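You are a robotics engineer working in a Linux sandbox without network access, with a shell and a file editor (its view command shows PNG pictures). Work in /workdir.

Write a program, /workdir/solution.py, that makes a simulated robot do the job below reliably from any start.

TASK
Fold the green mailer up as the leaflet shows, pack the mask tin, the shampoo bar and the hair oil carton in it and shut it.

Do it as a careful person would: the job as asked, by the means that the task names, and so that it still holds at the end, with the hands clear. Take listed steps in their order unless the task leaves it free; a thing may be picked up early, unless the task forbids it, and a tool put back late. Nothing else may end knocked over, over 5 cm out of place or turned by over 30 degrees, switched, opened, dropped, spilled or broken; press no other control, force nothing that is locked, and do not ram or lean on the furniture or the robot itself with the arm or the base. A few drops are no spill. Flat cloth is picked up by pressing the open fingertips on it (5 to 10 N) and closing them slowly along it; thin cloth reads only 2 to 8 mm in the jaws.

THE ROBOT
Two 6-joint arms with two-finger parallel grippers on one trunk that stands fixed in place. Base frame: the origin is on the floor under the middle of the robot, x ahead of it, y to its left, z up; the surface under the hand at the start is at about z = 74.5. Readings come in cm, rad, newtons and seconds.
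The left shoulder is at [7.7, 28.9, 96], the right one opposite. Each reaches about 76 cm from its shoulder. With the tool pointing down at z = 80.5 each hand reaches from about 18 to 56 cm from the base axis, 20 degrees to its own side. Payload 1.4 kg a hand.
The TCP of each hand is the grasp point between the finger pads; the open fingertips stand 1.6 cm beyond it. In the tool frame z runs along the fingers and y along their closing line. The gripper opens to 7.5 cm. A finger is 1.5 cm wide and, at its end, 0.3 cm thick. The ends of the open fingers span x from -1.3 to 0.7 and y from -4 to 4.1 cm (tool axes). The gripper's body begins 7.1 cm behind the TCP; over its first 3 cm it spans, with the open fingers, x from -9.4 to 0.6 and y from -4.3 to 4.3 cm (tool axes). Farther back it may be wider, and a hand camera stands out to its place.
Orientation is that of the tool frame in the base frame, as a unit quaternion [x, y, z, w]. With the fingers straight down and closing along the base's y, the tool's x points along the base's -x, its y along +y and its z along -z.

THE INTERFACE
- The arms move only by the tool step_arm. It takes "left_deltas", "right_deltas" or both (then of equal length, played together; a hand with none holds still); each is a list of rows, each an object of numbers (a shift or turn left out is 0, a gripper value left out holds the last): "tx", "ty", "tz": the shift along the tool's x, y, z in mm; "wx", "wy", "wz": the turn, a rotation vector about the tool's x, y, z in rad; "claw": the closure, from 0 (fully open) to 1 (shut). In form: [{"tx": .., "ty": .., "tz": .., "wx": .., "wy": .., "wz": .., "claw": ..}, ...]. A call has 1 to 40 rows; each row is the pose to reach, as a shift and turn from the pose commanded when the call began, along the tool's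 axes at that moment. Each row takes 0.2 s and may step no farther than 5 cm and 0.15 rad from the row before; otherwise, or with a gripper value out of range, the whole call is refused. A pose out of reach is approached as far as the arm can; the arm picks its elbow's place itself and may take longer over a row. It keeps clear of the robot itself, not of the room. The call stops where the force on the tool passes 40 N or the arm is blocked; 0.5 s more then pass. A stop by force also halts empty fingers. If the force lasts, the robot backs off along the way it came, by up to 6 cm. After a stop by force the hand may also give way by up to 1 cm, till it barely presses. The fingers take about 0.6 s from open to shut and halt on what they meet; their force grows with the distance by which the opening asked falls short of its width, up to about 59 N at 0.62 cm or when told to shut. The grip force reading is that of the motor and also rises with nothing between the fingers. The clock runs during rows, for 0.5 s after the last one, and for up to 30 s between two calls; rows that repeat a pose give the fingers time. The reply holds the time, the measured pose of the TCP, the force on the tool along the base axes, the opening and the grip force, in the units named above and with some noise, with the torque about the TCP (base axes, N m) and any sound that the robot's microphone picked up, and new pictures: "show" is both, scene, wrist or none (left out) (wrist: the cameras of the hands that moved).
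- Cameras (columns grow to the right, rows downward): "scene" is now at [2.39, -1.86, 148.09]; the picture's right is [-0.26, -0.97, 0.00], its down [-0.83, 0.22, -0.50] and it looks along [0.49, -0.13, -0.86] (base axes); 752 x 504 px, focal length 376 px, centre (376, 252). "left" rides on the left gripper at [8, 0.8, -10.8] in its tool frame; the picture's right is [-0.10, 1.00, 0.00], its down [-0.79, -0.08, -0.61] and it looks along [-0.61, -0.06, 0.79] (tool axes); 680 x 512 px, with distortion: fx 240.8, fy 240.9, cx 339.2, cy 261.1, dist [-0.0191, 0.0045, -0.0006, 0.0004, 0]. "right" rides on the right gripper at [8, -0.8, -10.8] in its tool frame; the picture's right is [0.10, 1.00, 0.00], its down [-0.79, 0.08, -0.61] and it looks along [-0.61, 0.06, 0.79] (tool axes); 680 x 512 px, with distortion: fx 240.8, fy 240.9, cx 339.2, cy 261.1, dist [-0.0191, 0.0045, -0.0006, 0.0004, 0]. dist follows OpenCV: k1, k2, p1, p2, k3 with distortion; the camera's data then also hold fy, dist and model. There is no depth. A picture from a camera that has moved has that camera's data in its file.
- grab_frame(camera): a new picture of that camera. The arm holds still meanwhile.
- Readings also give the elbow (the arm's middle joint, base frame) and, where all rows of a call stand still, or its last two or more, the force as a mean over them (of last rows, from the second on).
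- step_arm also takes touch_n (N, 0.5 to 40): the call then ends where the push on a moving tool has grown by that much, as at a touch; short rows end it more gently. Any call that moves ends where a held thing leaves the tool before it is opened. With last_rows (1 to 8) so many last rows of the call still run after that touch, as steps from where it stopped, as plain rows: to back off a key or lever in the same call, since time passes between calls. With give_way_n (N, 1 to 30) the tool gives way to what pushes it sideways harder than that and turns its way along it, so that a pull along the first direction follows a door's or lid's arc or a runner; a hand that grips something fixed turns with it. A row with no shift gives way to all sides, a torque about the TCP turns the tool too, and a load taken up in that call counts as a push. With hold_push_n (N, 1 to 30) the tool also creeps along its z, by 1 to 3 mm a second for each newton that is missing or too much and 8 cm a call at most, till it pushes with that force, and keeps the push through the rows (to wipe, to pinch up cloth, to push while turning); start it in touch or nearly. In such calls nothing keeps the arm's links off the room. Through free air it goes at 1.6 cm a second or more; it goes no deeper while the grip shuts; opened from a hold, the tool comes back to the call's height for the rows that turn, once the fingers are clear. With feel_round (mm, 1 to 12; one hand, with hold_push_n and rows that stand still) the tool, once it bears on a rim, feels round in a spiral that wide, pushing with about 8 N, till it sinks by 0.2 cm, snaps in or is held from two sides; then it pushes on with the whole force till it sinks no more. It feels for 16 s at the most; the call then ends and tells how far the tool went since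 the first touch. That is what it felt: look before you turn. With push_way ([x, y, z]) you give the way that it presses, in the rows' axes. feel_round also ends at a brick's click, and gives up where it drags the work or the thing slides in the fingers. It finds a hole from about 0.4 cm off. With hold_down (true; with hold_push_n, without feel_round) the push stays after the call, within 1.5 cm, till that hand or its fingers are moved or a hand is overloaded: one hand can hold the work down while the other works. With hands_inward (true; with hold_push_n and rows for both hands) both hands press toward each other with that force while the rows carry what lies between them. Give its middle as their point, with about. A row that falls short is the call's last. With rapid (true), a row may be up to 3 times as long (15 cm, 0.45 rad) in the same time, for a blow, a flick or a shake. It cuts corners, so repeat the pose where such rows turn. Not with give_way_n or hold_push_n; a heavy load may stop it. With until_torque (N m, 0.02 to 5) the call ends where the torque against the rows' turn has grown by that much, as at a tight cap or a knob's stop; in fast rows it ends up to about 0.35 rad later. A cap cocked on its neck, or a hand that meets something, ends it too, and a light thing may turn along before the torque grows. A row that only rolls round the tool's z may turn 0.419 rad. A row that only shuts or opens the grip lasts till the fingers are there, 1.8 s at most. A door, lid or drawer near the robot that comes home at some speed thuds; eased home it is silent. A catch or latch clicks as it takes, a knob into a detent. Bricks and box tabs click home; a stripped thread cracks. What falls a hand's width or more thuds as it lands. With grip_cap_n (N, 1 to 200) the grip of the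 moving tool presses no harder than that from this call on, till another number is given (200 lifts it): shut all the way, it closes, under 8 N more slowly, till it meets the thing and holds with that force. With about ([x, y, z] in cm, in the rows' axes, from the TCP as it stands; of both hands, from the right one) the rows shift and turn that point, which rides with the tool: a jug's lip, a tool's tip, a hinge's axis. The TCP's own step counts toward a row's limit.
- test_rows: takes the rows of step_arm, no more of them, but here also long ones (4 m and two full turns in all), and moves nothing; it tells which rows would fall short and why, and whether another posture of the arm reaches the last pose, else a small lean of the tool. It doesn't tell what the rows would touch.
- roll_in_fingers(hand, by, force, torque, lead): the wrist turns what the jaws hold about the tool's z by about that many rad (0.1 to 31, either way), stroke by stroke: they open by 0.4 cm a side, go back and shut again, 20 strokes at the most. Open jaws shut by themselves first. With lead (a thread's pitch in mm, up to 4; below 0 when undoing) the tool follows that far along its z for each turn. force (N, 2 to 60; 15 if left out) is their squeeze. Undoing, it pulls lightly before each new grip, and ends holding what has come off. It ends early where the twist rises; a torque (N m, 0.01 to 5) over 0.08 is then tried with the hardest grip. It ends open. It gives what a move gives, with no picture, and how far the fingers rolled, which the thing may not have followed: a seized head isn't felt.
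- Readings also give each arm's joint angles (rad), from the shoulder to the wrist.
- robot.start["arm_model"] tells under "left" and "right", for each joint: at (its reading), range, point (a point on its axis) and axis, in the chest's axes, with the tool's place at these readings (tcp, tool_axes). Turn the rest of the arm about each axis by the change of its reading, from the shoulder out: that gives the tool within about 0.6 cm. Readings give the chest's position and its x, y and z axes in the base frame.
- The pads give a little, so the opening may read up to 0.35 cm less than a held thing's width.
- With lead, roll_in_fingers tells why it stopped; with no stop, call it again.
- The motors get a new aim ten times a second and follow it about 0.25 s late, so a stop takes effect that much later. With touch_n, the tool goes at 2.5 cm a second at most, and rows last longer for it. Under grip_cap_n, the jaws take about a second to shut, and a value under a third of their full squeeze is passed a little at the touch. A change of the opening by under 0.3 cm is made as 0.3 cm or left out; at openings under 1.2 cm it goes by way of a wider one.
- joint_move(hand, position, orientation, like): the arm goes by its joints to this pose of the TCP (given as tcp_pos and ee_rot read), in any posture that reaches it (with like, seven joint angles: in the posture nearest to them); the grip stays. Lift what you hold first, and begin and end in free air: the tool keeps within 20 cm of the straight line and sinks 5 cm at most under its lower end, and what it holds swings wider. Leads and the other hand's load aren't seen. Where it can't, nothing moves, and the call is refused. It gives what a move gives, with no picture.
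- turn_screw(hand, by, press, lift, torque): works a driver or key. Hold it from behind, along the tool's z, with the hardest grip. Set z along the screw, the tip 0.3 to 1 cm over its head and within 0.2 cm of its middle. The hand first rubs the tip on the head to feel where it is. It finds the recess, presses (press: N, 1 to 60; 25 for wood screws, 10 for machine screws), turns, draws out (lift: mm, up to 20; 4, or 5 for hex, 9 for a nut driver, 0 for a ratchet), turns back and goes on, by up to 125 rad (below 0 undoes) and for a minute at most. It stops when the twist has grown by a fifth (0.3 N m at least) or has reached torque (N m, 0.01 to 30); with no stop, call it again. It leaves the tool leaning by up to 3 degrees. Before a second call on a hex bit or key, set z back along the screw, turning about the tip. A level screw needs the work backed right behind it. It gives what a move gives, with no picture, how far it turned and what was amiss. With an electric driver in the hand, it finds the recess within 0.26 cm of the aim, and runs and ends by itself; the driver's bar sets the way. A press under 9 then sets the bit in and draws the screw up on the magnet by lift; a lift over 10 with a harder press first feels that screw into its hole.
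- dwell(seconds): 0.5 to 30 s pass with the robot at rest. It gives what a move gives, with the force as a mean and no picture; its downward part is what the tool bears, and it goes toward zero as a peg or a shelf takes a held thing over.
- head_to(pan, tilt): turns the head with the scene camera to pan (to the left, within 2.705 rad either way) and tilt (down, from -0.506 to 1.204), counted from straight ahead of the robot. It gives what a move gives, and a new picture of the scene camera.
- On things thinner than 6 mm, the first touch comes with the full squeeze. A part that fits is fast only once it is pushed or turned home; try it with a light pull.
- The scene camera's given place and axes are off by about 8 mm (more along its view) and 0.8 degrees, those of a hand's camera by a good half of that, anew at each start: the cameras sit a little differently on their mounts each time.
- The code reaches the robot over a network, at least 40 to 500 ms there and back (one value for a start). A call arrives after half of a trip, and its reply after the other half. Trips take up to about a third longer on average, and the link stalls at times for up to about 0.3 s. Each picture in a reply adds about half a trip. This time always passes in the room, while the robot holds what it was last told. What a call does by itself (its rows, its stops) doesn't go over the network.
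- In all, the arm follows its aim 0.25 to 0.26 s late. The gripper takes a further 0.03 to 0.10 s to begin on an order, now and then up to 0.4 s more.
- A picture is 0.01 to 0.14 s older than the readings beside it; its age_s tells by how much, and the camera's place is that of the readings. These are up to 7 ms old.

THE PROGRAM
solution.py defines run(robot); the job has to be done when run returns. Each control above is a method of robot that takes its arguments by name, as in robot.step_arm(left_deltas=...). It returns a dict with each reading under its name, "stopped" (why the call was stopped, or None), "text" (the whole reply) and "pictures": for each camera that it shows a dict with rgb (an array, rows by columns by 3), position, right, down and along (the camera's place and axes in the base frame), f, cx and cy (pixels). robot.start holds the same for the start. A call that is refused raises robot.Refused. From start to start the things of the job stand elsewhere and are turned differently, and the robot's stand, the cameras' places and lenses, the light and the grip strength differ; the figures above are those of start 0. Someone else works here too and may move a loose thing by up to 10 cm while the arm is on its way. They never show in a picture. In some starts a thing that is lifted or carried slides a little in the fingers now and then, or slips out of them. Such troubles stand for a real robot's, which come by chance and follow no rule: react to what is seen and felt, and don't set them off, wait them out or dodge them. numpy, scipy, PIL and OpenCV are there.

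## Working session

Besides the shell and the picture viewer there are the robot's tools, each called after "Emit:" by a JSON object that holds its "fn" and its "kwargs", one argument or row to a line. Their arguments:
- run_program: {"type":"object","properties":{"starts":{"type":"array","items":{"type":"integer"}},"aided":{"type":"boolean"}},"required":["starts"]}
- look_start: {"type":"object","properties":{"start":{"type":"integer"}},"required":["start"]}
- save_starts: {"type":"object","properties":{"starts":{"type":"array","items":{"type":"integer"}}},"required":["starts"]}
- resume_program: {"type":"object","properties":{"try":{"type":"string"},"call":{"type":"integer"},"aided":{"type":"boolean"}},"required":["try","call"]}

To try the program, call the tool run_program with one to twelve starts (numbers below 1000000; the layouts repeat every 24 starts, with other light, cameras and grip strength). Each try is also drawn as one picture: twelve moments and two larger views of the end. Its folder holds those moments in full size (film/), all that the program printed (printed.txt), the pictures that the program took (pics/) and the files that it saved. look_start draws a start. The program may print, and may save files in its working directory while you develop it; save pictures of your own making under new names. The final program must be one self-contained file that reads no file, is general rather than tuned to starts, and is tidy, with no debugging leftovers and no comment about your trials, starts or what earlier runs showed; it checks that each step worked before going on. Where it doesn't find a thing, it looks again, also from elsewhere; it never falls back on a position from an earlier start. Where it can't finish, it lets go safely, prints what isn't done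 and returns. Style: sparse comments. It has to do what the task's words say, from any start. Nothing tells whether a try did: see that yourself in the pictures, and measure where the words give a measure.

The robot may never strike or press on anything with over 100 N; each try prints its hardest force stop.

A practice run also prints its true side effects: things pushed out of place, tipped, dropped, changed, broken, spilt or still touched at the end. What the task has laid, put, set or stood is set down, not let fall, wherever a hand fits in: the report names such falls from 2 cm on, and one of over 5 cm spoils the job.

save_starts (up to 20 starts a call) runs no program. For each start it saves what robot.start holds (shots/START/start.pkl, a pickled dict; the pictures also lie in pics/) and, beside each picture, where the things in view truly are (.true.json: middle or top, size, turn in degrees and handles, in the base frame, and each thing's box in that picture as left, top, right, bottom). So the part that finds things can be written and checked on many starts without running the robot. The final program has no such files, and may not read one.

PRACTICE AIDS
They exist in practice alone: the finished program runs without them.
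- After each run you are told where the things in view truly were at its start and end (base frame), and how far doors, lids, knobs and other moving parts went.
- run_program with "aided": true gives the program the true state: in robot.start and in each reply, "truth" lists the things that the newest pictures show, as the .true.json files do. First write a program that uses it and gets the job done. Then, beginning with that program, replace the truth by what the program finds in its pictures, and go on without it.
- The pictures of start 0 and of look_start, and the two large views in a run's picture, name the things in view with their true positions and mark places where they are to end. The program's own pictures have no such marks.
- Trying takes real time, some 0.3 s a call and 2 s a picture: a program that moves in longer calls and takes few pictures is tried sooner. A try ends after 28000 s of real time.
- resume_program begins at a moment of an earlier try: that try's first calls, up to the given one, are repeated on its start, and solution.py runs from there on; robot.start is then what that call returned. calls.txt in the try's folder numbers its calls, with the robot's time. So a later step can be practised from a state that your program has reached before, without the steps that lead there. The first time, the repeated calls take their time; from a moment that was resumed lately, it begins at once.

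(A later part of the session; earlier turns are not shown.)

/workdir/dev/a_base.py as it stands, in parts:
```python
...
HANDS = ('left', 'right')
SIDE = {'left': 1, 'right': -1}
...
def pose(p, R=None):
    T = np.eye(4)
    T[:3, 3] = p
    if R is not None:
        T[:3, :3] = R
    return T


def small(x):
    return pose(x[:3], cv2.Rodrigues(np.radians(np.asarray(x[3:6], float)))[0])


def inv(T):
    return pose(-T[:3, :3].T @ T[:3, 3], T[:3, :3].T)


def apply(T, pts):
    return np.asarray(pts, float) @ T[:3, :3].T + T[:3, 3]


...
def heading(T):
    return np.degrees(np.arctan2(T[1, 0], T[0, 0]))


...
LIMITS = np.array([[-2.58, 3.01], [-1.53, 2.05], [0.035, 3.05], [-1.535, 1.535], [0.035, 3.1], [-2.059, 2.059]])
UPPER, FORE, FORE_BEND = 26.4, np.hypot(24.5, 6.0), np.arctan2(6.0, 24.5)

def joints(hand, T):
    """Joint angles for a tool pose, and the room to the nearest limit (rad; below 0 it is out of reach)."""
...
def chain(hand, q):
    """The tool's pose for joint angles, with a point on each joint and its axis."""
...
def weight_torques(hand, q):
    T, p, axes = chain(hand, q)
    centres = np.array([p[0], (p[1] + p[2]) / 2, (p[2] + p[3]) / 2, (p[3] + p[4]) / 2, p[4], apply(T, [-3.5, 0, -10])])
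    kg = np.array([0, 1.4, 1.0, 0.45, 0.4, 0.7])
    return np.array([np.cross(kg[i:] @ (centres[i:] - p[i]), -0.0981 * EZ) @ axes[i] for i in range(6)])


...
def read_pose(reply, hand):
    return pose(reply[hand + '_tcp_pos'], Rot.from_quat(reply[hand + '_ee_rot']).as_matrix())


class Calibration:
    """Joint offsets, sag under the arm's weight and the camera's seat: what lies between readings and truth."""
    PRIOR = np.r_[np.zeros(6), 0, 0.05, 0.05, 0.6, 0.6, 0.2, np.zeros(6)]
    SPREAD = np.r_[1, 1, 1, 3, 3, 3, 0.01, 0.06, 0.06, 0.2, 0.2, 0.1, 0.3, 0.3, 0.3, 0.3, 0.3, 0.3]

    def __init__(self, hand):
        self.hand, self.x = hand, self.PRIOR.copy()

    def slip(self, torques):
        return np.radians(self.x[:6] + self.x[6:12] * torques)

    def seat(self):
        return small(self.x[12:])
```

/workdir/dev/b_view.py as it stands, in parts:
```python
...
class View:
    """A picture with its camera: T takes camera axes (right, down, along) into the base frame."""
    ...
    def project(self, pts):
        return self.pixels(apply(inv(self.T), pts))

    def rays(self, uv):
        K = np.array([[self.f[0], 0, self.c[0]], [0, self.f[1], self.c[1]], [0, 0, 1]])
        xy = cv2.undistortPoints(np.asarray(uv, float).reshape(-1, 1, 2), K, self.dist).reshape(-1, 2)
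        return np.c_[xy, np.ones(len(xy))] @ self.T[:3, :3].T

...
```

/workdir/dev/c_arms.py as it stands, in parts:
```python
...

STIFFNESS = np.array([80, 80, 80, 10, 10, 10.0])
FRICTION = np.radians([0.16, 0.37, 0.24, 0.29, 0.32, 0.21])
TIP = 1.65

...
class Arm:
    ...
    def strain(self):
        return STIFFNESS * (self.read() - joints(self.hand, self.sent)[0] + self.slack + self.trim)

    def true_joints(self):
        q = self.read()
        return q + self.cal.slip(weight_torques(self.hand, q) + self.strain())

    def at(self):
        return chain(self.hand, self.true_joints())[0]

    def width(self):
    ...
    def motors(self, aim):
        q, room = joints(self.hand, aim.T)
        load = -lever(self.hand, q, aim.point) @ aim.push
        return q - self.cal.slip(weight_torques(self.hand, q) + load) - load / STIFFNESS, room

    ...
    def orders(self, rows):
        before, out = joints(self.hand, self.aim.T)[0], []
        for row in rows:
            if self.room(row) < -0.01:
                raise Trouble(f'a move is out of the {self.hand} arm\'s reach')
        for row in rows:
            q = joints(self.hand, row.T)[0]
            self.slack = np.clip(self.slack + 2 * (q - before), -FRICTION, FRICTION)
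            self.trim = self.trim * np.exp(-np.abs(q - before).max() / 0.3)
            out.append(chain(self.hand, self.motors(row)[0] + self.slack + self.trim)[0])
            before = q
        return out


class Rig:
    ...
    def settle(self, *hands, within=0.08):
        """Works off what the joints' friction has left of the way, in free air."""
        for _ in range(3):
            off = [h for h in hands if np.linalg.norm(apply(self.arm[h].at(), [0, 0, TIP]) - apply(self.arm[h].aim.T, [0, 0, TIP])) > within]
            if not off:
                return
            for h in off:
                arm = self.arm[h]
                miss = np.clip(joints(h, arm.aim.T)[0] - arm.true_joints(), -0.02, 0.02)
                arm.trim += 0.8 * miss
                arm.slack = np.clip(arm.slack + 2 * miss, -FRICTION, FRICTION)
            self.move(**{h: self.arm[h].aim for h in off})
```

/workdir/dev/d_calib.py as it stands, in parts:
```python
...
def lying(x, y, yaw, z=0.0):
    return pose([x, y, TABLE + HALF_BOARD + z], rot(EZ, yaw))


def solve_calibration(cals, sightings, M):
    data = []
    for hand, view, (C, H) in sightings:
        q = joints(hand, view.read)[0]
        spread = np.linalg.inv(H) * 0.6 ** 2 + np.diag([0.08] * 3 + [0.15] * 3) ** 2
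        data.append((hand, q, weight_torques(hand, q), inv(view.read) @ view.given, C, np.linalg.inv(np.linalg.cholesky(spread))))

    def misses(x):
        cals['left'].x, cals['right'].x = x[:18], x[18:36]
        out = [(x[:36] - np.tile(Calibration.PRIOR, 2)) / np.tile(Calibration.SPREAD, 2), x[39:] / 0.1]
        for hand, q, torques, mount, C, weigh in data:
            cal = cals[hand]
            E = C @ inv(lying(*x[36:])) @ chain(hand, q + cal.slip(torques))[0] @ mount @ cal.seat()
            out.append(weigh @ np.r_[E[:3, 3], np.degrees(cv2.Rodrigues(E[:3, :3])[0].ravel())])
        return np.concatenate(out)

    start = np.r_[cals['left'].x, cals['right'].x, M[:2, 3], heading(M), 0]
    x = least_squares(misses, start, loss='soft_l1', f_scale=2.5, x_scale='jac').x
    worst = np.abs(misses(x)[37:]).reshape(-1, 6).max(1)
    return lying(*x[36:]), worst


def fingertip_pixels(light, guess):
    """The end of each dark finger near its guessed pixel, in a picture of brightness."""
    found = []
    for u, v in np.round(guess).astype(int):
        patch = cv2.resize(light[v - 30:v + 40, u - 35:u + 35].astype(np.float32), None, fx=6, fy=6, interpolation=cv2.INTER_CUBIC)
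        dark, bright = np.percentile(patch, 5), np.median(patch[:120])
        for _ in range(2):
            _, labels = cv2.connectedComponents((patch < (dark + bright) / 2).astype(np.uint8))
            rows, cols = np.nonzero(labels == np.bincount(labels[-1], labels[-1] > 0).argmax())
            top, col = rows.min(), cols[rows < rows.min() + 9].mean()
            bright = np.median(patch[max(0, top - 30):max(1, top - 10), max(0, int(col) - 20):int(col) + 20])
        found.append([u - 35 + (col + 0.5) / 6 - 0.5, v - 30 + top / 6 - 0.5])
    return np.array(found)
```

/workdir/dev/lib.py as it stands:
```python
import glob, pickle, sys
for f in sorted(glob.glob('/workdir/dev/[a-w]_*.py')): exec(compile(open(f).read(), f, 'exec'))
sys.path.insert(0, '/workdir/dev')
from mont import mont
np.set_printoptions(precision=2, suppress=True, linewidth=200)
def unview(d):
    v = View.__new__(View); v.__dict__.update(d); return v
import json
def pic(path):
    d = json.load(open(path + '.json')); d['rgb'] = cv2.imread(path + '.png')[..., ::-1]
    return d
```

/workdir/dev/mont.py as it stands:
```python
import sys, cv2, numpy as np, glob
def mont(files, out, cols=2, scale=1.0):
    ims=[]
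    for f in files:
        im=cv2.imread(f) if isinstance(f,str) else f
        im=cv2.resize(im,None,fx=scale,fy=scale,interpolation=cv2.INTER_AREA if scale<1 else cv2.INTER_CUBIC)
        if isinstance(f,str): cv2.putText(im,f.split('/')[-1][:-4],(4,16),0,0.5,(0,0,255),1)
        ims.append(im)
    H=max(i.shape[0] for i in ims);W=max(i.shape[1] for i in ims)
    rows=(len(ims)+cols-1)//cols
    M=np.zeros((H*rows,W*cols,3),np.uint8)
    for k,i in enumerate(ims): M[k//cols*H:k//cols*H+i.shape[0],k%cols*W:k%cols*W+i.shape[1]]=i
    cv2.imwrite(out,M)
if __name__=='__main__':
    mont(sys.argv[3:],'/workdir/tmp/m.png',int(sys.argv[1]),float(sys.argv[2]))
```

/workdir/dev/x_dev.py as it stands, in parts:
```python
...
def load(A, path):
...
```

```bash
cd /workdir && python3 - <<'E'
s=open('/workdir/dev/a_base.py').read()
s=s[:s.index("class Calibration:")]+'''class Calibration:
    """What lies between readings and truth: joint offsets, sag under load, and the seats of camera and shoulder."""
    PRIOR = np.r_[np.zeros(6), 0, 0.03, 0.06, 0.4, 0.4, 0.1, np.zeros(12)]
    SPREAD = np.r_[1, 1, 1, 3, 3, 3, 0.01, 0.04, 0.05, 0.15, 0.15, 0.05, [0.35] * 3, [0.3] * 3, 0.15, 0.15, 0.15, 0.7, 0.7, 0.01]

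    def __init__(self, hand):
        self.hand, self.x = hand, self.PRIOR.copy()

    def slip(self, torques, slack):
        play = 0.1 * np.tanh(torques / 0.05 - 1.5 * slack / FRICTION)
        return np.radians(self.x[:6] + self.x[6:12] * torques + play)

    def seat(self):
        return small(self.x[12:18])

    def stand(self):
        shoulder = pose([6, 30 * SIDE[self.hand], 96])
        return shoulder @ small(self.x[18:]) @ inv(shoulder)
'''
s=s.replace("UPPER, FORE, FORE_BEND","STIFFNESS = np.array([80, 80, 80, 10, 10, 10.0])\nFRICTION = np.radians([0.16, 0.37, 0.24, 0.29, 0.32, 0.21])\nUPPER, FORE, FORE_BEND",1)
open('/workdir/dev/a_base.py','w').write(s)
s=open('/workdir/dev/d_calib.py').read()
s=s[:s.index("def solve_calibration")]+'''def solve_calibration(cals, sightings, fingers, M):
    """Fits both arms and the blank's place to the hand cameras' sightings of the blank and of their own fingers."""
    data = []
    for hand, read, given, slack, (C, H) in sightings:
        q = joints(hand, read)[0]
        spread = np.linalg.inv(H) * 0.4 ** 2 + np.diag([0.05] * 3 + [0.09] * 3) ** 2
        data.append((hand, q, weight_torques(hand, q), slack, inv(read) @ given, C, np.linalg.inv(np.linalg.cholesky(spread))))

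    def misses(x):
        cals['left'].x, cals['right'].x = x[:24], x[24:48]
        seats, stands = {h: cals[h].seat() for h in HANDS}, {h: inv(lying(*x[48:])) @ cals[h].stand() for h in HANDS}
        out = [(x[:48] - np.tile(Calibration.PRIOR, 2)) / np.tile(Calibration.SPREAD, 2)]
        for hand, (view, tips, pixels) in fingers.items():
            out.append((view.pixels(apply(inv(inv(view.read) @ view.given @ seats[hand]), tips)) - pixels).ravel() / 0.5)
        for hand, q, torques, slack, mount, C, weigh in data:
            E = C @ stands[hand] @ chain(hand, q + cals[hand].slip(torques, slack))[0] @ mount @ seats[hand]
            out.append(weigh @ np.r_[E[:3, 3], np.degrees(cv2.Rodrigues(E[:3, :3])[0].ravel())])
        return np.concatenate(out)

    start = np.r_[cals['left'].x, cals['right'].x, M[:2, 3], heading(M)]
    x = least_squares(misses, start, loss='soft_l1', f_scale=2.5, x_scale='jac', max_nfev=12).x
    worst = np.abs(misses(x)[-6 * len(data):]).reshape(-1, 6).max(1)
    return lying(*x[48:]), worst


def finger_ends(width):
    return np.array([[0.55, -width / 2 - 0.17, 1.58], [0.55, width / 2 + 0.17, 1.58]])


'''+s[s.index("def fingertip_pixels"):]
open('/workdir/dev/d_calib.py','w').write(s)
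E
cat > tmp/c3.py <<'E'
exec(open('dev/lib.py').read())
import time
S,M,_,_=pickle.load(open('runs/020_start13/views.pkl','rb'))
st=pickle.load(open('shots/13/start.pkl','rb'))
SS=[(s['hand'],s['read'],s['given'],s['slack'],s['fit']) for s in S]
FG={}
for h in HANDS:
    v=View(st['pictures'][h]); v.read=read_pose(st,h); v.T=inv(v.read)@v.given
    light=np.zeros((512,680)); light[170:330,220:460]=np.percentile([s['light'] for s in S if s['hand']==h],75,axis=0)
    tips=finger_ends(7.5); px=fingertip_pixels(light,v.project(tips)); FG[h]=(v,tips,px)
cals={h:Calibration(h) for h in HANDS}
t=time.time(); M0,w=solve_calibration(cals,SS,{},M); print(time.time()-t,M0[:3,3],heading(M0),w.round(1))
for h in HANDS:
    print(cals[h].x.reshape(-1,6))
    v,tips,px=FG[h]; v.T=inv(v.read)@v.given@cals[h].seat(); d=v.rays(px); o=v.T[:3,3]
    print('tips at z=1.58',o+d*((1.58-o[2])/d[:,2:]))
# median over starts
for h in HANDS:
    P=[]
    for s in range(24):
        st=pickle.load(open(f'shots/{s}/start.pkl','rb')); v=View(st['pictures'][h]); v.T=inv(read_pose(st,h))@v.given
        d=v.rays(fingertip_pixels(v.rgb.max(2),v.project(finger_ends(7.5)))); o=v.T[:3,3]
        p=o+d*((1.58-o[2])/d[:,2:])
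        if abs(p[0,0]-p[1,0])<.25: P.append([p[:,0].mean(),p[:,1].mean(),p[1,1]-p[0,1]])
    print(h,len(P),np.mean(P,0),np.std(P,0))
pickle.dump(FG,open('tmp/fg.pkl','wb')) if 0 else None
def tiperr(cals,Mc,data):
    out=[]
    for h,read,given,slack,(C,H) in data:
        q=joints(h,read)[0]; T=cals[h].stand()@chain(h,q+cals[h].slip(weight_torques(h,q),slack))[0]
        V=inv(C)@inv(inv(read)@given@REF[h])
        out.append(apply(inv(Mc)@T,[0,0,TIP])-apply(V,[0,0,TIP]))
    return np.array(out)
cals={h:Calibration(h) for h in HANDS}; M1,w=solve_calibration(cals,SS,FG,M); REF={h:cals[h].seat() for h in HANDS}
print('with fingers',M1[:3,3],heading(M1),[cals[h].x[12:18] for h in HANDS],tiperr(cals,M1,SS).std(0))
rng=np.random.default_rng(0)
for n in (9,14):
  for fg in ({},FG):
    E=[]
    for k in range(3):
        pick=np.r_[rng.permutation(30)[:n],30+rng.permutation(30)[:n]]
        c={h:Calibration(h) for h in HANDS}; Mc,_=solve_calibration(c,[SS[i] for i in pick],fg,M)
        E.append(tiperr(c,Mc,[SS[i] for i in range(60) if i not in pick]))
    E=np.vstack(E); print(n,bool(fg),np.sqrt((E**2).mean(0)),abs(E).max(0))
E
python3 tmp/c3.py
```

```text
20.03875708580017 [38.21 -7.16 74.65] -90.76479518499903 [1.7 1.9 0.8 0.6 0.8 1.1 0.8 1.2 2.  1.3 1.6 1.5 0.9 1.2 1.3 1.6 2.2 1.  1.9 1.5 1.3 0.5 1.3 1.1 1.8 1.3 1.9 1.1 0.8 1.5 1.6 1.8 1.1 0.6 1.6 0.7 2.3 0.9 1.5 1.  2.3 2.  1.1 1.1 0.9 1.3 1.3 2.2 1.8
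 1.4 1.1 2.1 0.7 1.8 1.5 1.9 1.3 1.3 1.7 1.6]
[[-0.09  0.42  0.15  0.29 -1.28 -0.95]
 [-0.    0.04  0.03  0.33  0.51  0.1 ]
 [-0.2  -0.2   0.52 -0.04 -0.53  1.1 ]
 [-0.2   0.   -0.09  0.18 -1.3  -0.  ]]
tips at z=1.58 [[ 0.69 -3.79  1.58]
 [ 0.54  4.15  1.58]]
[[-0.07 -0.33  0.15  3.    0.87  0.41]
 [-0.    0.02  0.07  0.29  0.45  0.1 ]
 [ 0.15 -0.01  0.37  0.21  0.07  0.21]
 [ 0.65  0.11 -0.31 -0.23 -0.54 -0.  ]]
tips at z=1.58 [[ 0.62 -3.99  1.58]
 [ 0.58  3.92  1.58]]
left 22 [0.61 0.01 7.87] [0.42 0.25 0.25]
right 21 [ 0.56 -0.05  7.85] [0.34 0.29 0.26]
with fingers [38.22 -7.14 74.65] -90.72145883639121 [array([-0.31, -0.18,  0.52, -0.05, -0.28,  0.74]), array([0.17, 0.  , 0.37, 0.2 , 0.04, 0.25])] [0.05 0.04 0.04]
9 False [0.13 0.13 0.24] [0.34 0.35 0.68]
9 True [0.06 0.07 0.06] [0.15 0.17 0.21]
14 False [0.09 0.08 0.09] [0.22 0.26 0.24]
14 True [0.06 0.06 0.06] [0.13 0.15 0.14]
```

```bash
cd /workdir
python3 - <<'E'
s=open('/workdir/dev/c_arms.py').read()
s=s.replace("STIFFNESS = np.array([80, 80, 80, 10, 10, 10.0])\nFRICTION = np.radians([0.16, 0.37, 0.24, 0.29, 0.32, 0.21])\n","")
s=s.replace("return q + self.cal.slip(weight_torques(self.hand, q) + self.strain())","return q + self.cal.slip(weight_torques(self.hand, q) + self.strain(), self.slack)")
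s=s.replace("        return chain(self.hand, self.true_joints())[0]\n","        return self.cal.stand() @ chain(self.hand, self.true_joints())[0]\n\n    def solve(self, T):\n        return joints(self.hand, inv(self.cal.stand()) @ T)\n")
s=s.replace("q, room = joints(self.hand, aim.T)","q, room = self.solve(aim.T)")
s=s.replace("self.cal.slip(weight_torques(self.hand, q) + load) -","self.cal.slip(weight_torques(self.hand, q) + load, self.slack) -")
s=s.replace("joints(self.hand, self.aim.T)[0], []","self.solve(self.aim.T)[0], []").replace("q = joints(self.hand, row.T)[0]","q = self.solve(row.T)[0]")
s=s.replace("joints(h, arm.aim.T)[0] - arm.true_joints()","arm.solve(arm.aim.T)[0] - arm.true_joints()")
open('/workdir/dev/c_arms.py','w').write(s)
s=open('/workdir/dev/d_calib.py').read()
s=s.replace("[[0.55, -width / 2 - 0.17, 1.58], [0.55, width / 2 + 0.17, 1.58]]","[[0.58, -width / 2 - 0.18, 1.58], [0.58, width / 2 + 0.18, 1.58]]")
open('/workdir/dev/d_calib.py','w').write(s)
E
cat > tmp/c4.py <<'E'
exec(open('dev/lib.py').read())
S,M,given,Cs=pickle.load(open('runs/020_start13/views.pkl','rb'))
st=pickle.load(open('shots/13/start.pkl','rb'))
SS=[(s['hand'],s['read'],s['given'],s['slack'],s['fit']) for s in S]
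FG={}
for h in HANDS:
    v=View(st['pictures'][h]); v.read=read_pose(st,h); v.T=inv(v.read)@v.given
    light=np.zeros((512,680)); light[170:330,220:460]=np.percentile([s['light'] for s in S if s['hand']==h],75,axis=0)
    tips=finger_ends(7.5); px=fingertip_pixels(light,v.project(tips)); FG[h]=(v,tips,px)
cals={h:Calibration(h) for h in HANDS}
for _ in range(2): M,w=solve_calibration(cals,SS,FG,M); print(M[:3,3],heading(M),cals['left'].x[12:])
d=pickle.load(open('runs/020_start13/raw.pkl','rb'))
for h in HANDS: d['arms'][h]['x']=cals[h].x
d['M']=M; d['seat']=inv(given)@M@inv(Cs)
pickle.dump(d,open('runs/020_start13/cal.pkl','wb'))
E
python3 tmp/c4.py; ls shots/13 shots/13/pics
```

```text
[38.22 -7.14 74.65] -90.71903392316705 [-0.33 -0.19  0.52 -0.05 -0.24  0.69 -0.19  0.   -0.09  0.19 -1.23 -0.  ]
[37.89 -7.65 74.65] -91.53841334199686 [-0.51 -0.17  0.53 -0.05  0.3  -0.01 -0.03 -0.04 -0.06  0.15 -1.21 -0.  ]
shots/13:
pics
start.pkl

shots/13/pics:
000_left.json
000_left.png
000_left.true.json
000_right.json
000_right.png
000_right.true.json
000_scene.json
000_scene.png
000_scene.true.json
```

```bash
cd /workdir && ls tmp pics | head -60; ls runs/003_start1/pics runs/004_start1/pics runs/005_start1/pics | grep png | head -30
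```

```text
pics:

tmp:
ba.py
c2.py
c3.py
c4.py
cal.py
clear.py
f.py
fing.py
fits.pkl
fits2.pkl
g.py
geo.py
k.py
kin0.py
m.png
m2.png
r.py
rect.py
sheet.py
sheet0.png
sheet1.png
sheet2.png
sheet3.png
t.py
templ.png
top.py
000_left.png
000_right.png
000_scene.png
001_scene.png
000_left.png
000_right.png
000_scene.png
001_scene.png
003_left.png
006_left.png
008_left.png
011_left.png
013_left.png
015_left.png
016_scene.png
020_right.png
021_scene.png
000_left.png
000_right.png
000_scene.png
004_left.png
006_left.png
008_left.png
010_left.png
013_left.png
018_right.png
021_right.png
023_right.png
025_right.png
```

```bash
cd /workdir && ls dev runs && wc -l dev/*.py
```

```text
dev:
a_base.py
b_view.py
c_arms.py
d_calib.py
e1.py
lib.py
mont.py
x_dev.py

runs:
003_start1
004_start1
005_start1
006_start2
007_start13
008_start13
009_start13
010_start13
011_start13
012_start13
013_start13
014_start13
014_start2
015_start13
016_start13
017_start13
018_start13
019_start13
020_start13
  164 dev/a_base.py
  124 dev/b_view.py
  161 dev/c_arms.py
   50 dev/d_calib.py
   21 dev/e1.py
   11 dev/lib.py
   15 dev/mont.py
   73 dev/x_dev.py
  619 total
```

```bash
cd /workdir && cat dev/a_base.py dev/c_arms.py
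```

```text
import numpy as np
import cv2
from scipy.ndimage import gaussian_filter1d, map_coordinates
from scipy.optimize import least_squares
from scipy.spatial.transform import Rotation as Rot

# Lengths are in cm and angles in degrees, except for joint angles (rad).
HANDS = ('left', 'right')
SIDE = {'left': 1, 'right': -1}
OTHER = {'left': 'right', 'right': 'left'}
EX, EY, EZ = np.eye(3)
DOWN = np.diag([-1.0, 1.0, -1.0])
TABLE = 74.5


class Trouble(Exception):
    pass


def unit(v):
    return np.asarray(v, float) / np.linalg.norm(v)


def rot(axis, deg):
    return cv2.Rodrigues(unit(axis) * np.radians(deg))[0]


def rotvec(R):
    return Rot.from_matrix(R).as_rotvec()


def pose(p, R=None):
    T = np.eye(4)
    T[:3, 3] = p
    if R is not None:
        T[:3, :3] = R
    return T


def small(x):
    return pose(x[:3], cv2.Rodrigues(np.radians(np.asarray(x[3:6], float)))[0])


def inv(T):
    return pose(-T[:3, :3].T @ T[:3, 3], T[:3, :3].T)


def apply(T, pts):
    return np.asarray(pts, float) @ T[:3, :3].T + T[:3, 3]


def gap(A, B):
    return np.linalg.norm(A[:3, 3] - B[:3, 3]), np.degrees(np.linalg.norm(rotvec(A[:3, :3].T @ B[:3, :3])))


def blend(A, B, s):
    w = rotvec(A[:3, :3].T @ B[:3, :3])
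    return pose(A[:3, 3] + s * (B[:3, 3] - A[:3, 3]), A[:3, :3] @ cv2.Rodrigues(s * w)[0])


def shifted(T, d):
    return pose(T[:3, 3] + d, T[:3, :3])


def heading(T):
    return np.degrees(np.arctan2(T[1, 0], T[0, 0]))


def wrap(deg):
    return (deg + 180) % 360 - 180


# ---------------------------------------------------------------- kinematics

LIMITS = np.array([[-2.58, 3.01], [-1.53, 2.05], [0.035, 3.05], [-1.535, 1.535], [0.035, 3.1], [-2.059, 2.059]])
STIFFNESS = np.array([80, 80, 80, 10, 10, 10.0])
FRICTION = np.radians([0.16, 0.37, 0.24, 0.29, 0.32, 0.21])
UPPER, FORE, FORE_BEND = 26.4, np.hypot(24.5, 6.0), np.arctan2(6.0, 24.5)


def joints(hand, T):
    """Joint angles for a tool pose, and the room to the nearest limit (rad; below 0 it is out of reach)."""
    s = SIDE[hand]
    w = apply(T, [-4.4, 0, -16.63]) - [6, 30 * s, 96]
    a = np.arctan2(w[1], w[0])
    R = rot(EZ, -np.degrees(a)) @ T[:3, :3]
    z = R[:, 2]
    yaw, pitch = np.arcsin(np.clip(z[1], -1, 1)), np.arctan2(-z[2], z[0])
    r, h = np.hypot(w[0], w[1]) - 2 - 7.4 * np.cos(pitch), w[2] + 7.4 * np.sin(pitch)
    d = np.hypot(r, h)
    bend = np.arccos(np.clip((d * d - UPPER ** 2 - FORE ** 2) / (2 * UPPER * FORE), -1, 1))
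    q2 = np.arctan2(r, h) - np.arctan2(FORE * np.sin(bend), UPPER + FORE * np.cos(bend))
    q3 = bend + FORE_BEND
    y = (rot(EY, np.degrees(pitch)) @ rot(EZ, np.degrees(yaw))).T @ R[:, 1]
    q = np.array([-s * a, q2, q3, pitch - q2 - q3 + np.pi / 2, np.pi / 2 + s * yaw, -s * np.arctan2(y[2], y[1])])
    return q, min((q - LIMITS[:, 0]).min(), (LIMITS[:, 1] - q).min(), (UPPER + FORE - 0.5 - d) / 10)


def chain(hand, q):
    """The tool's pose for joint angles, with a point on each joint and its axis."""
    s = SIDE[hand]
    spots = np.array([[6, 0, 96], [8, 0, 96], [8, 0, 122.4], [32.5, 0, 128.4], [39.9, 0, 128.4], [39.9, 0, 128.4]]) + [0, 30 * s, 0]
    T, points, axes = np.eye(4), [], []
    for p, a, angle in zip(spots, (-s * EZ, EY, EY, EY, s * EZ, -s * EX), q - np.array([0, 0, 1, 0, 1, 0]) * np.pi / 2):
        points.append(apply(T, p))
        axes.append(T[:3, :3] @ a)
        R = cv2.Rodrigues(a * angle)[0]
        T = T @ pose(p - R @ p, R)
    return T @ pose([56.53, 30 * s, 124], rot(EY, 90)), np.array(points), np.array(axes)


def weight_torques(hand, q):
    T, p, axes = chain(hand, q)
    centres = np.array([p[0], (p[1] + p[2]) / 2, (p[2] + p[3]) / 2, (p[3] + p[4]) / 2, p[4], apply(T, [-3.5, 0, -10])])
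    kg = np.array([0, 1.4, 1.0, 0.45, 0.4, 0.7])
    return np.array([np.cross(kg[i:] @ (centres[i:] - p[i]), -0.0981 * EZ) @ axes[i] for i in range(6)])


def capsules(hand, T, width):
    _, p, axes = chain(hand, joints(hand, T)[0])
    up, w, camera = axes[4] * SIDE[hand], width / 2, [8, 0.8 * SIDE[hand], -10.8]
    in_tool = [([-4.4, 0, -10], [-4.4, 0, -17], 3.3), (camera, camera, 2.2), (camera, [-2, 0, -12.3], 0.8),
               ([-8, -3, -8], [-8, 3, -8], 1.6), ([-0.8, -3, -8], [-0.8, 3, -8], 1.6)]
    for s in (1, -1):
        in_tool += [([-8, 3 * s, -8], [-0.8, 3 * s, -8], 1.6), ([-8, s * (w + 1.4), -5.8], [-0.8, s * (w + 1.4), -5], 1.5),
                    ([0, s * w, 1.2], [-0.5, s * (w + 1.2), -4], 0.7), ([-0.3, s * w, 1], [-5, s * (w + 1.2), -4], 0.7)]
    parts = [(*apply(T, [a, b]), r) for a, b, r in in_tool]
    parts += [(p[4], p[4] + 7 * up, 3.8), (p[3] - 1.5 * axes[3], p[3] + 1.5 * axes[3], 4), (p[2], p[3], 4)]
    return [np.array(column) for column in zip(*parts)]


def arm_gap(one, two):
    """The least distance between two sets of capsules."""
    a, u, b, v = one[0][:, None], (one[1] - one[0])[:, None], two[0][None], (two[1] - two[0])[None]
    uu, vv, uv = (u * u).sum(-1) + 1e-9, (v * v).sum(-1) + 1e-9, (u * v).sum(-1)
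    ur, vr = (u * (a - b)).sum(-1), (v * (a - b)).sum(-1)
    s = np.clip((uv * vr - ur * vv) / (uu * vv - uv * uv + 1e-9), 0, 1)
    t = np.clip((uv * s + vr) / vv, 0, 1)
    s = np.clip((uv * t - ur) / uu, 0, 1)
    return (np.linalg.norm(a - b + u * s[..., None] - v * t[..., None], axis=-1) - one[2][:, None] - two[2][None]).min()


def read_pose(reply, hand):
    return pose(reply[hand + '_tcp_pos'], Rot.from_quat(reply[hand + '_ee_rot']).as_matrix())


class Calibration:
    """What lies between readings and truth: joint offsets, sag under load, and the seats of camera and shoulder."""
    PRIOR = np.r_[np.zeros(6), 0, 0.03, 0.06, 0.4, 0.4, 0.1, np.zeros(12)]
    SPREAD = np.r_[1, 1, 1, 3, 3, 3, 0.01, 0.04, 0.05, 0.15, 0.15, 0.05, [0.35] * 3, [0.3] * 3, 0.15, 0.15, 0.15, 0.7, 0.7, 0.01]

    def __init__(self, hand):
        self.hand, self.x = hand, self.PRIOR.copy()

    def slip(self, torques, slack):
        play = 0.1 * np.tanh(torques / 0.05 - 1.5 * slack / FRICTION)
        return np.radians(self.x[:6] + self.x[6:12] * torques + play)

    def seat(self):
        return small(self.x[12:18])

    def stand(self):
        shoulder = pose([6, 30 * SIDE[self.hand], 96])
        return shoulder @ small(self.x[18:]) @ inv(shoulder)


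# ---------------------------------------------------------------- moving

TIP = 1.65


def tool(tip, z, x, finger=0.0):
    """The tool pose with fingers along z and camera toward x that puts a fingertip (at y = finger) on a point."""
    z = unit(z)
    x = unit(x - z * np.dot(x, z))
    R = np.column_stack([x, np.cross(z, x), z])
    return pose(tip - R @ [0, finger, TIP], R)


def lever(hand, q, point):
    """Joint torques (N m) for each newton of a force at a point given in tool axes."""
    T, p, axes = chain(hand, q)
    return np.cross(axes, apply(T, point) - p) / 100


class Aim:
    """A true tool pose, with the opening and the force that the tool is to exert at a point of its own."""

    def __init__(self, T, width=None, push=(0, 0, 0), point=(0, 0, TIP)):
        self.T, self.width, self.push, self.point = T, width, np.array(push, float), np.array(point, float)

    def toward(self, other, s):
        width = self.width if other.width is None else self.width + s * (other.width - self.width)
        return Aim(blend(self.T, other.T, s), width, self.push + s * (other.push - self.push), other.point if other.push.any() else self.point)

    def but(self, **changes):
        return Aim(**{**vars(self), **changes})


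class Arm:
    """One arm: what was asked of it, and the soft joints between an order and the true pose."""

    def __init__(self, hand, reply):
        self.hand, self.cal, self.reply = hand, Calibration(hand), reply
        self.sent = read_pose(reply, hand)
        self.slack, self.trim = np.zeros(6), np.zeros(6)
        self.aim = Aim(self.at(), 7.5)

    def read(self):
        return joints(self.hand, read_pose(self.reply, self.hand))[0]

    def strain(self):
        return STIFFNESS * (self.read() - joints(self.hand, self.sent)[0] + self.slack + self.trim)

    def true_joints(self):
        q = self.read()
        return q + self.cal.slip(weight_torques(self.hand, q) + self.strain(), self.slack)

    def at(self):
        return self.cal.stand() @ chain(self.hand, self.true_joints())[0]

    def solve(self, T):
        return joints(self.hand, inv(self.cal.stand()) @ T)

    def width(self):
        return self.reply[self.hand + '_width']

    def exerts(self):
        weigh = 1 / (STIFFNESS * FRICTION)
        return np.linalg.lstsq(lever(self.hand, self.read(), self.aim.point) * weigh[:, None], -self.strain() * weigh, rcond=None)[0]

    def motors(self, aim):
        q, room = self.solve(aim.T)
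        load = -lever(self.hand, q, aim.point) @ aim.push
        return q - self.cal.slip(weight_torques(self.hand, q) + load, self.slack) - load / STIFFNESS, room

    def room(self, aim):
        q, room = self.motors(aim)
        return room if room < 0 else min(room, joints(self.hand, chain(self.hand, q)[0])[1])

    def way(self, aims, step):
        rows, last = [], self.aim
        for aim in aims:
            aim = aim if isinstance(aim, Aim) else Aim(aim)
            d, a = gap(*(chain(self.hand, self.motors(x)[0])[0] for x in (last, aim)))
            squeeze = 0 if aim.width is None else abs(aim.width - last.width)
            n = int(np.ceil(max(d / step, a / min(6.5, 4 * step), squeeze / (2 * step), 1)))
            rows += [last.toward(aim, (k + 1) / n) for k in range(n)]
            last = rows[-1]
        return rows

    def orders(self, rows):
        before, out = self.solve(self.aim.T)[0], []
        for row in rows:
            if self.room(row) < -0.01:
                raise Trouble(f'a move is out of the {self.hand} arm\'s reach')
        for row in rows:
            q = self.solve(row.T)[0]
            self.slack = np.clip(self.slack + 2 * (q - before), -FRICTION, FRICTION)
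            self.trim = self.trim * np.exp(-np.abs(q - before).max() / 0.3)
            out.append(chain(self.hand, self.motors(row)[0] + self.slack + self.trim)[0])
            before = q
        return out


class Rig:
    """The robot, moved and read in true base coordinates."""

    def __init__(self, robot):
        self.robot, self.arm = robot, {h: Arm(h, robot.start) for h in HANDS}
        self.scene_seat = np.eye(4)
        self.note(robot.start)

    def note(self, reply):
        self.reply = self.arm['left'].reply = self.arm['right'].reply = reply

    def look(self, camera):
        view = View(self.robot.grab_frame(camera=camera)['pictures'][camera])
        if camera == 'scene':
            view.T = view.given @ self.scene_seat
        else:
            arm = self.arm[camera]
            view.read = read_pose(self.reply, camera)
            view.T = arm.at() @ inv(view.read) @ view.given @ arm.cal.seat()
        return view

    def move(self, step=2.5, grip=None, **aims):
        """Takes one or both arms through their aims; False if the robot stopped short."""
        ways = {h: self.arm[h].way(a if isinstance(a, list) else [a], step) for h, a in aims.items()}
        orders = {h: self.arm[h].orders(way) for h, way in ways.items()}
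        n = max(map(len, ways.values()))
        for first in range(0, n, 40):
            rows = {h: [] for h in ways}
            for h, way in ways.items():
                arm = self.arm[h]
                for k in np.minimum(np.arange(first, min(n, first + 40)), len(way) - 1):
                    D = inv(arm.sent) @ orders[h][k]
                    values = np.r_[D[:3, 3] * 10, rotvec(D[:3, :3]), np.clip(1 - way[k].width / 7.5, 0, 1)]
                    rows[h].append(dict(zip(('tx', 'ty', 'tz', 'wx', 'wy', 'wz', 'claw'), values.tolist())))
                arm.sent, arm.aim = orders[h][k], way[k]
            self.note(self.robot.step_arm(**{h + '_deltas': r for h, r in rows.items()}, **({'grip_cap_n': grip} if grip else {})))
            if self.reply['stopped'] or 'out of reach' in self.reply['text']:
                log('STOP', self.reply['stopped'], [l for l in self.reply['text'].split('\n') if 'reach' in l])
                for h in ways:
                    arm = self.arm[h]
                    arm.sent = read_pose(self.reply, h)
                    arm.aim = Aim(arm.at(), arm.aim.width)
                return False
        return True

    def go(self, hand, *aims, step=2.5, grip=None):
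        return self.move(step, grip, **{hand: list(aims)})

    def settle(self, *hands, within=0.08):
        """Works off what the joints' friction has left of the way, in free air."""
        for _ in range(3):
            off = [h for h in hands if np.linalg.norm(apply(self.arm[h].at(), [0, 0, TIP]) - apply(self.arm[h].aim.T, [0, 0, TIP])) > within]
            if not off:
                return
            for h in off:
                arm = self.arm[h]
                miss = np.clip(arm.solve(arm.aim.T)[0] - arm.true_joints(), -0.02, 0.02)
                arm.trim += 0.8 * miss
                arm.slack = np.clip(arm.slack + 2 * miss, -FRICTION, FRICTION)
            self.move(**{h: self.arm[h].aim for h in off})
```

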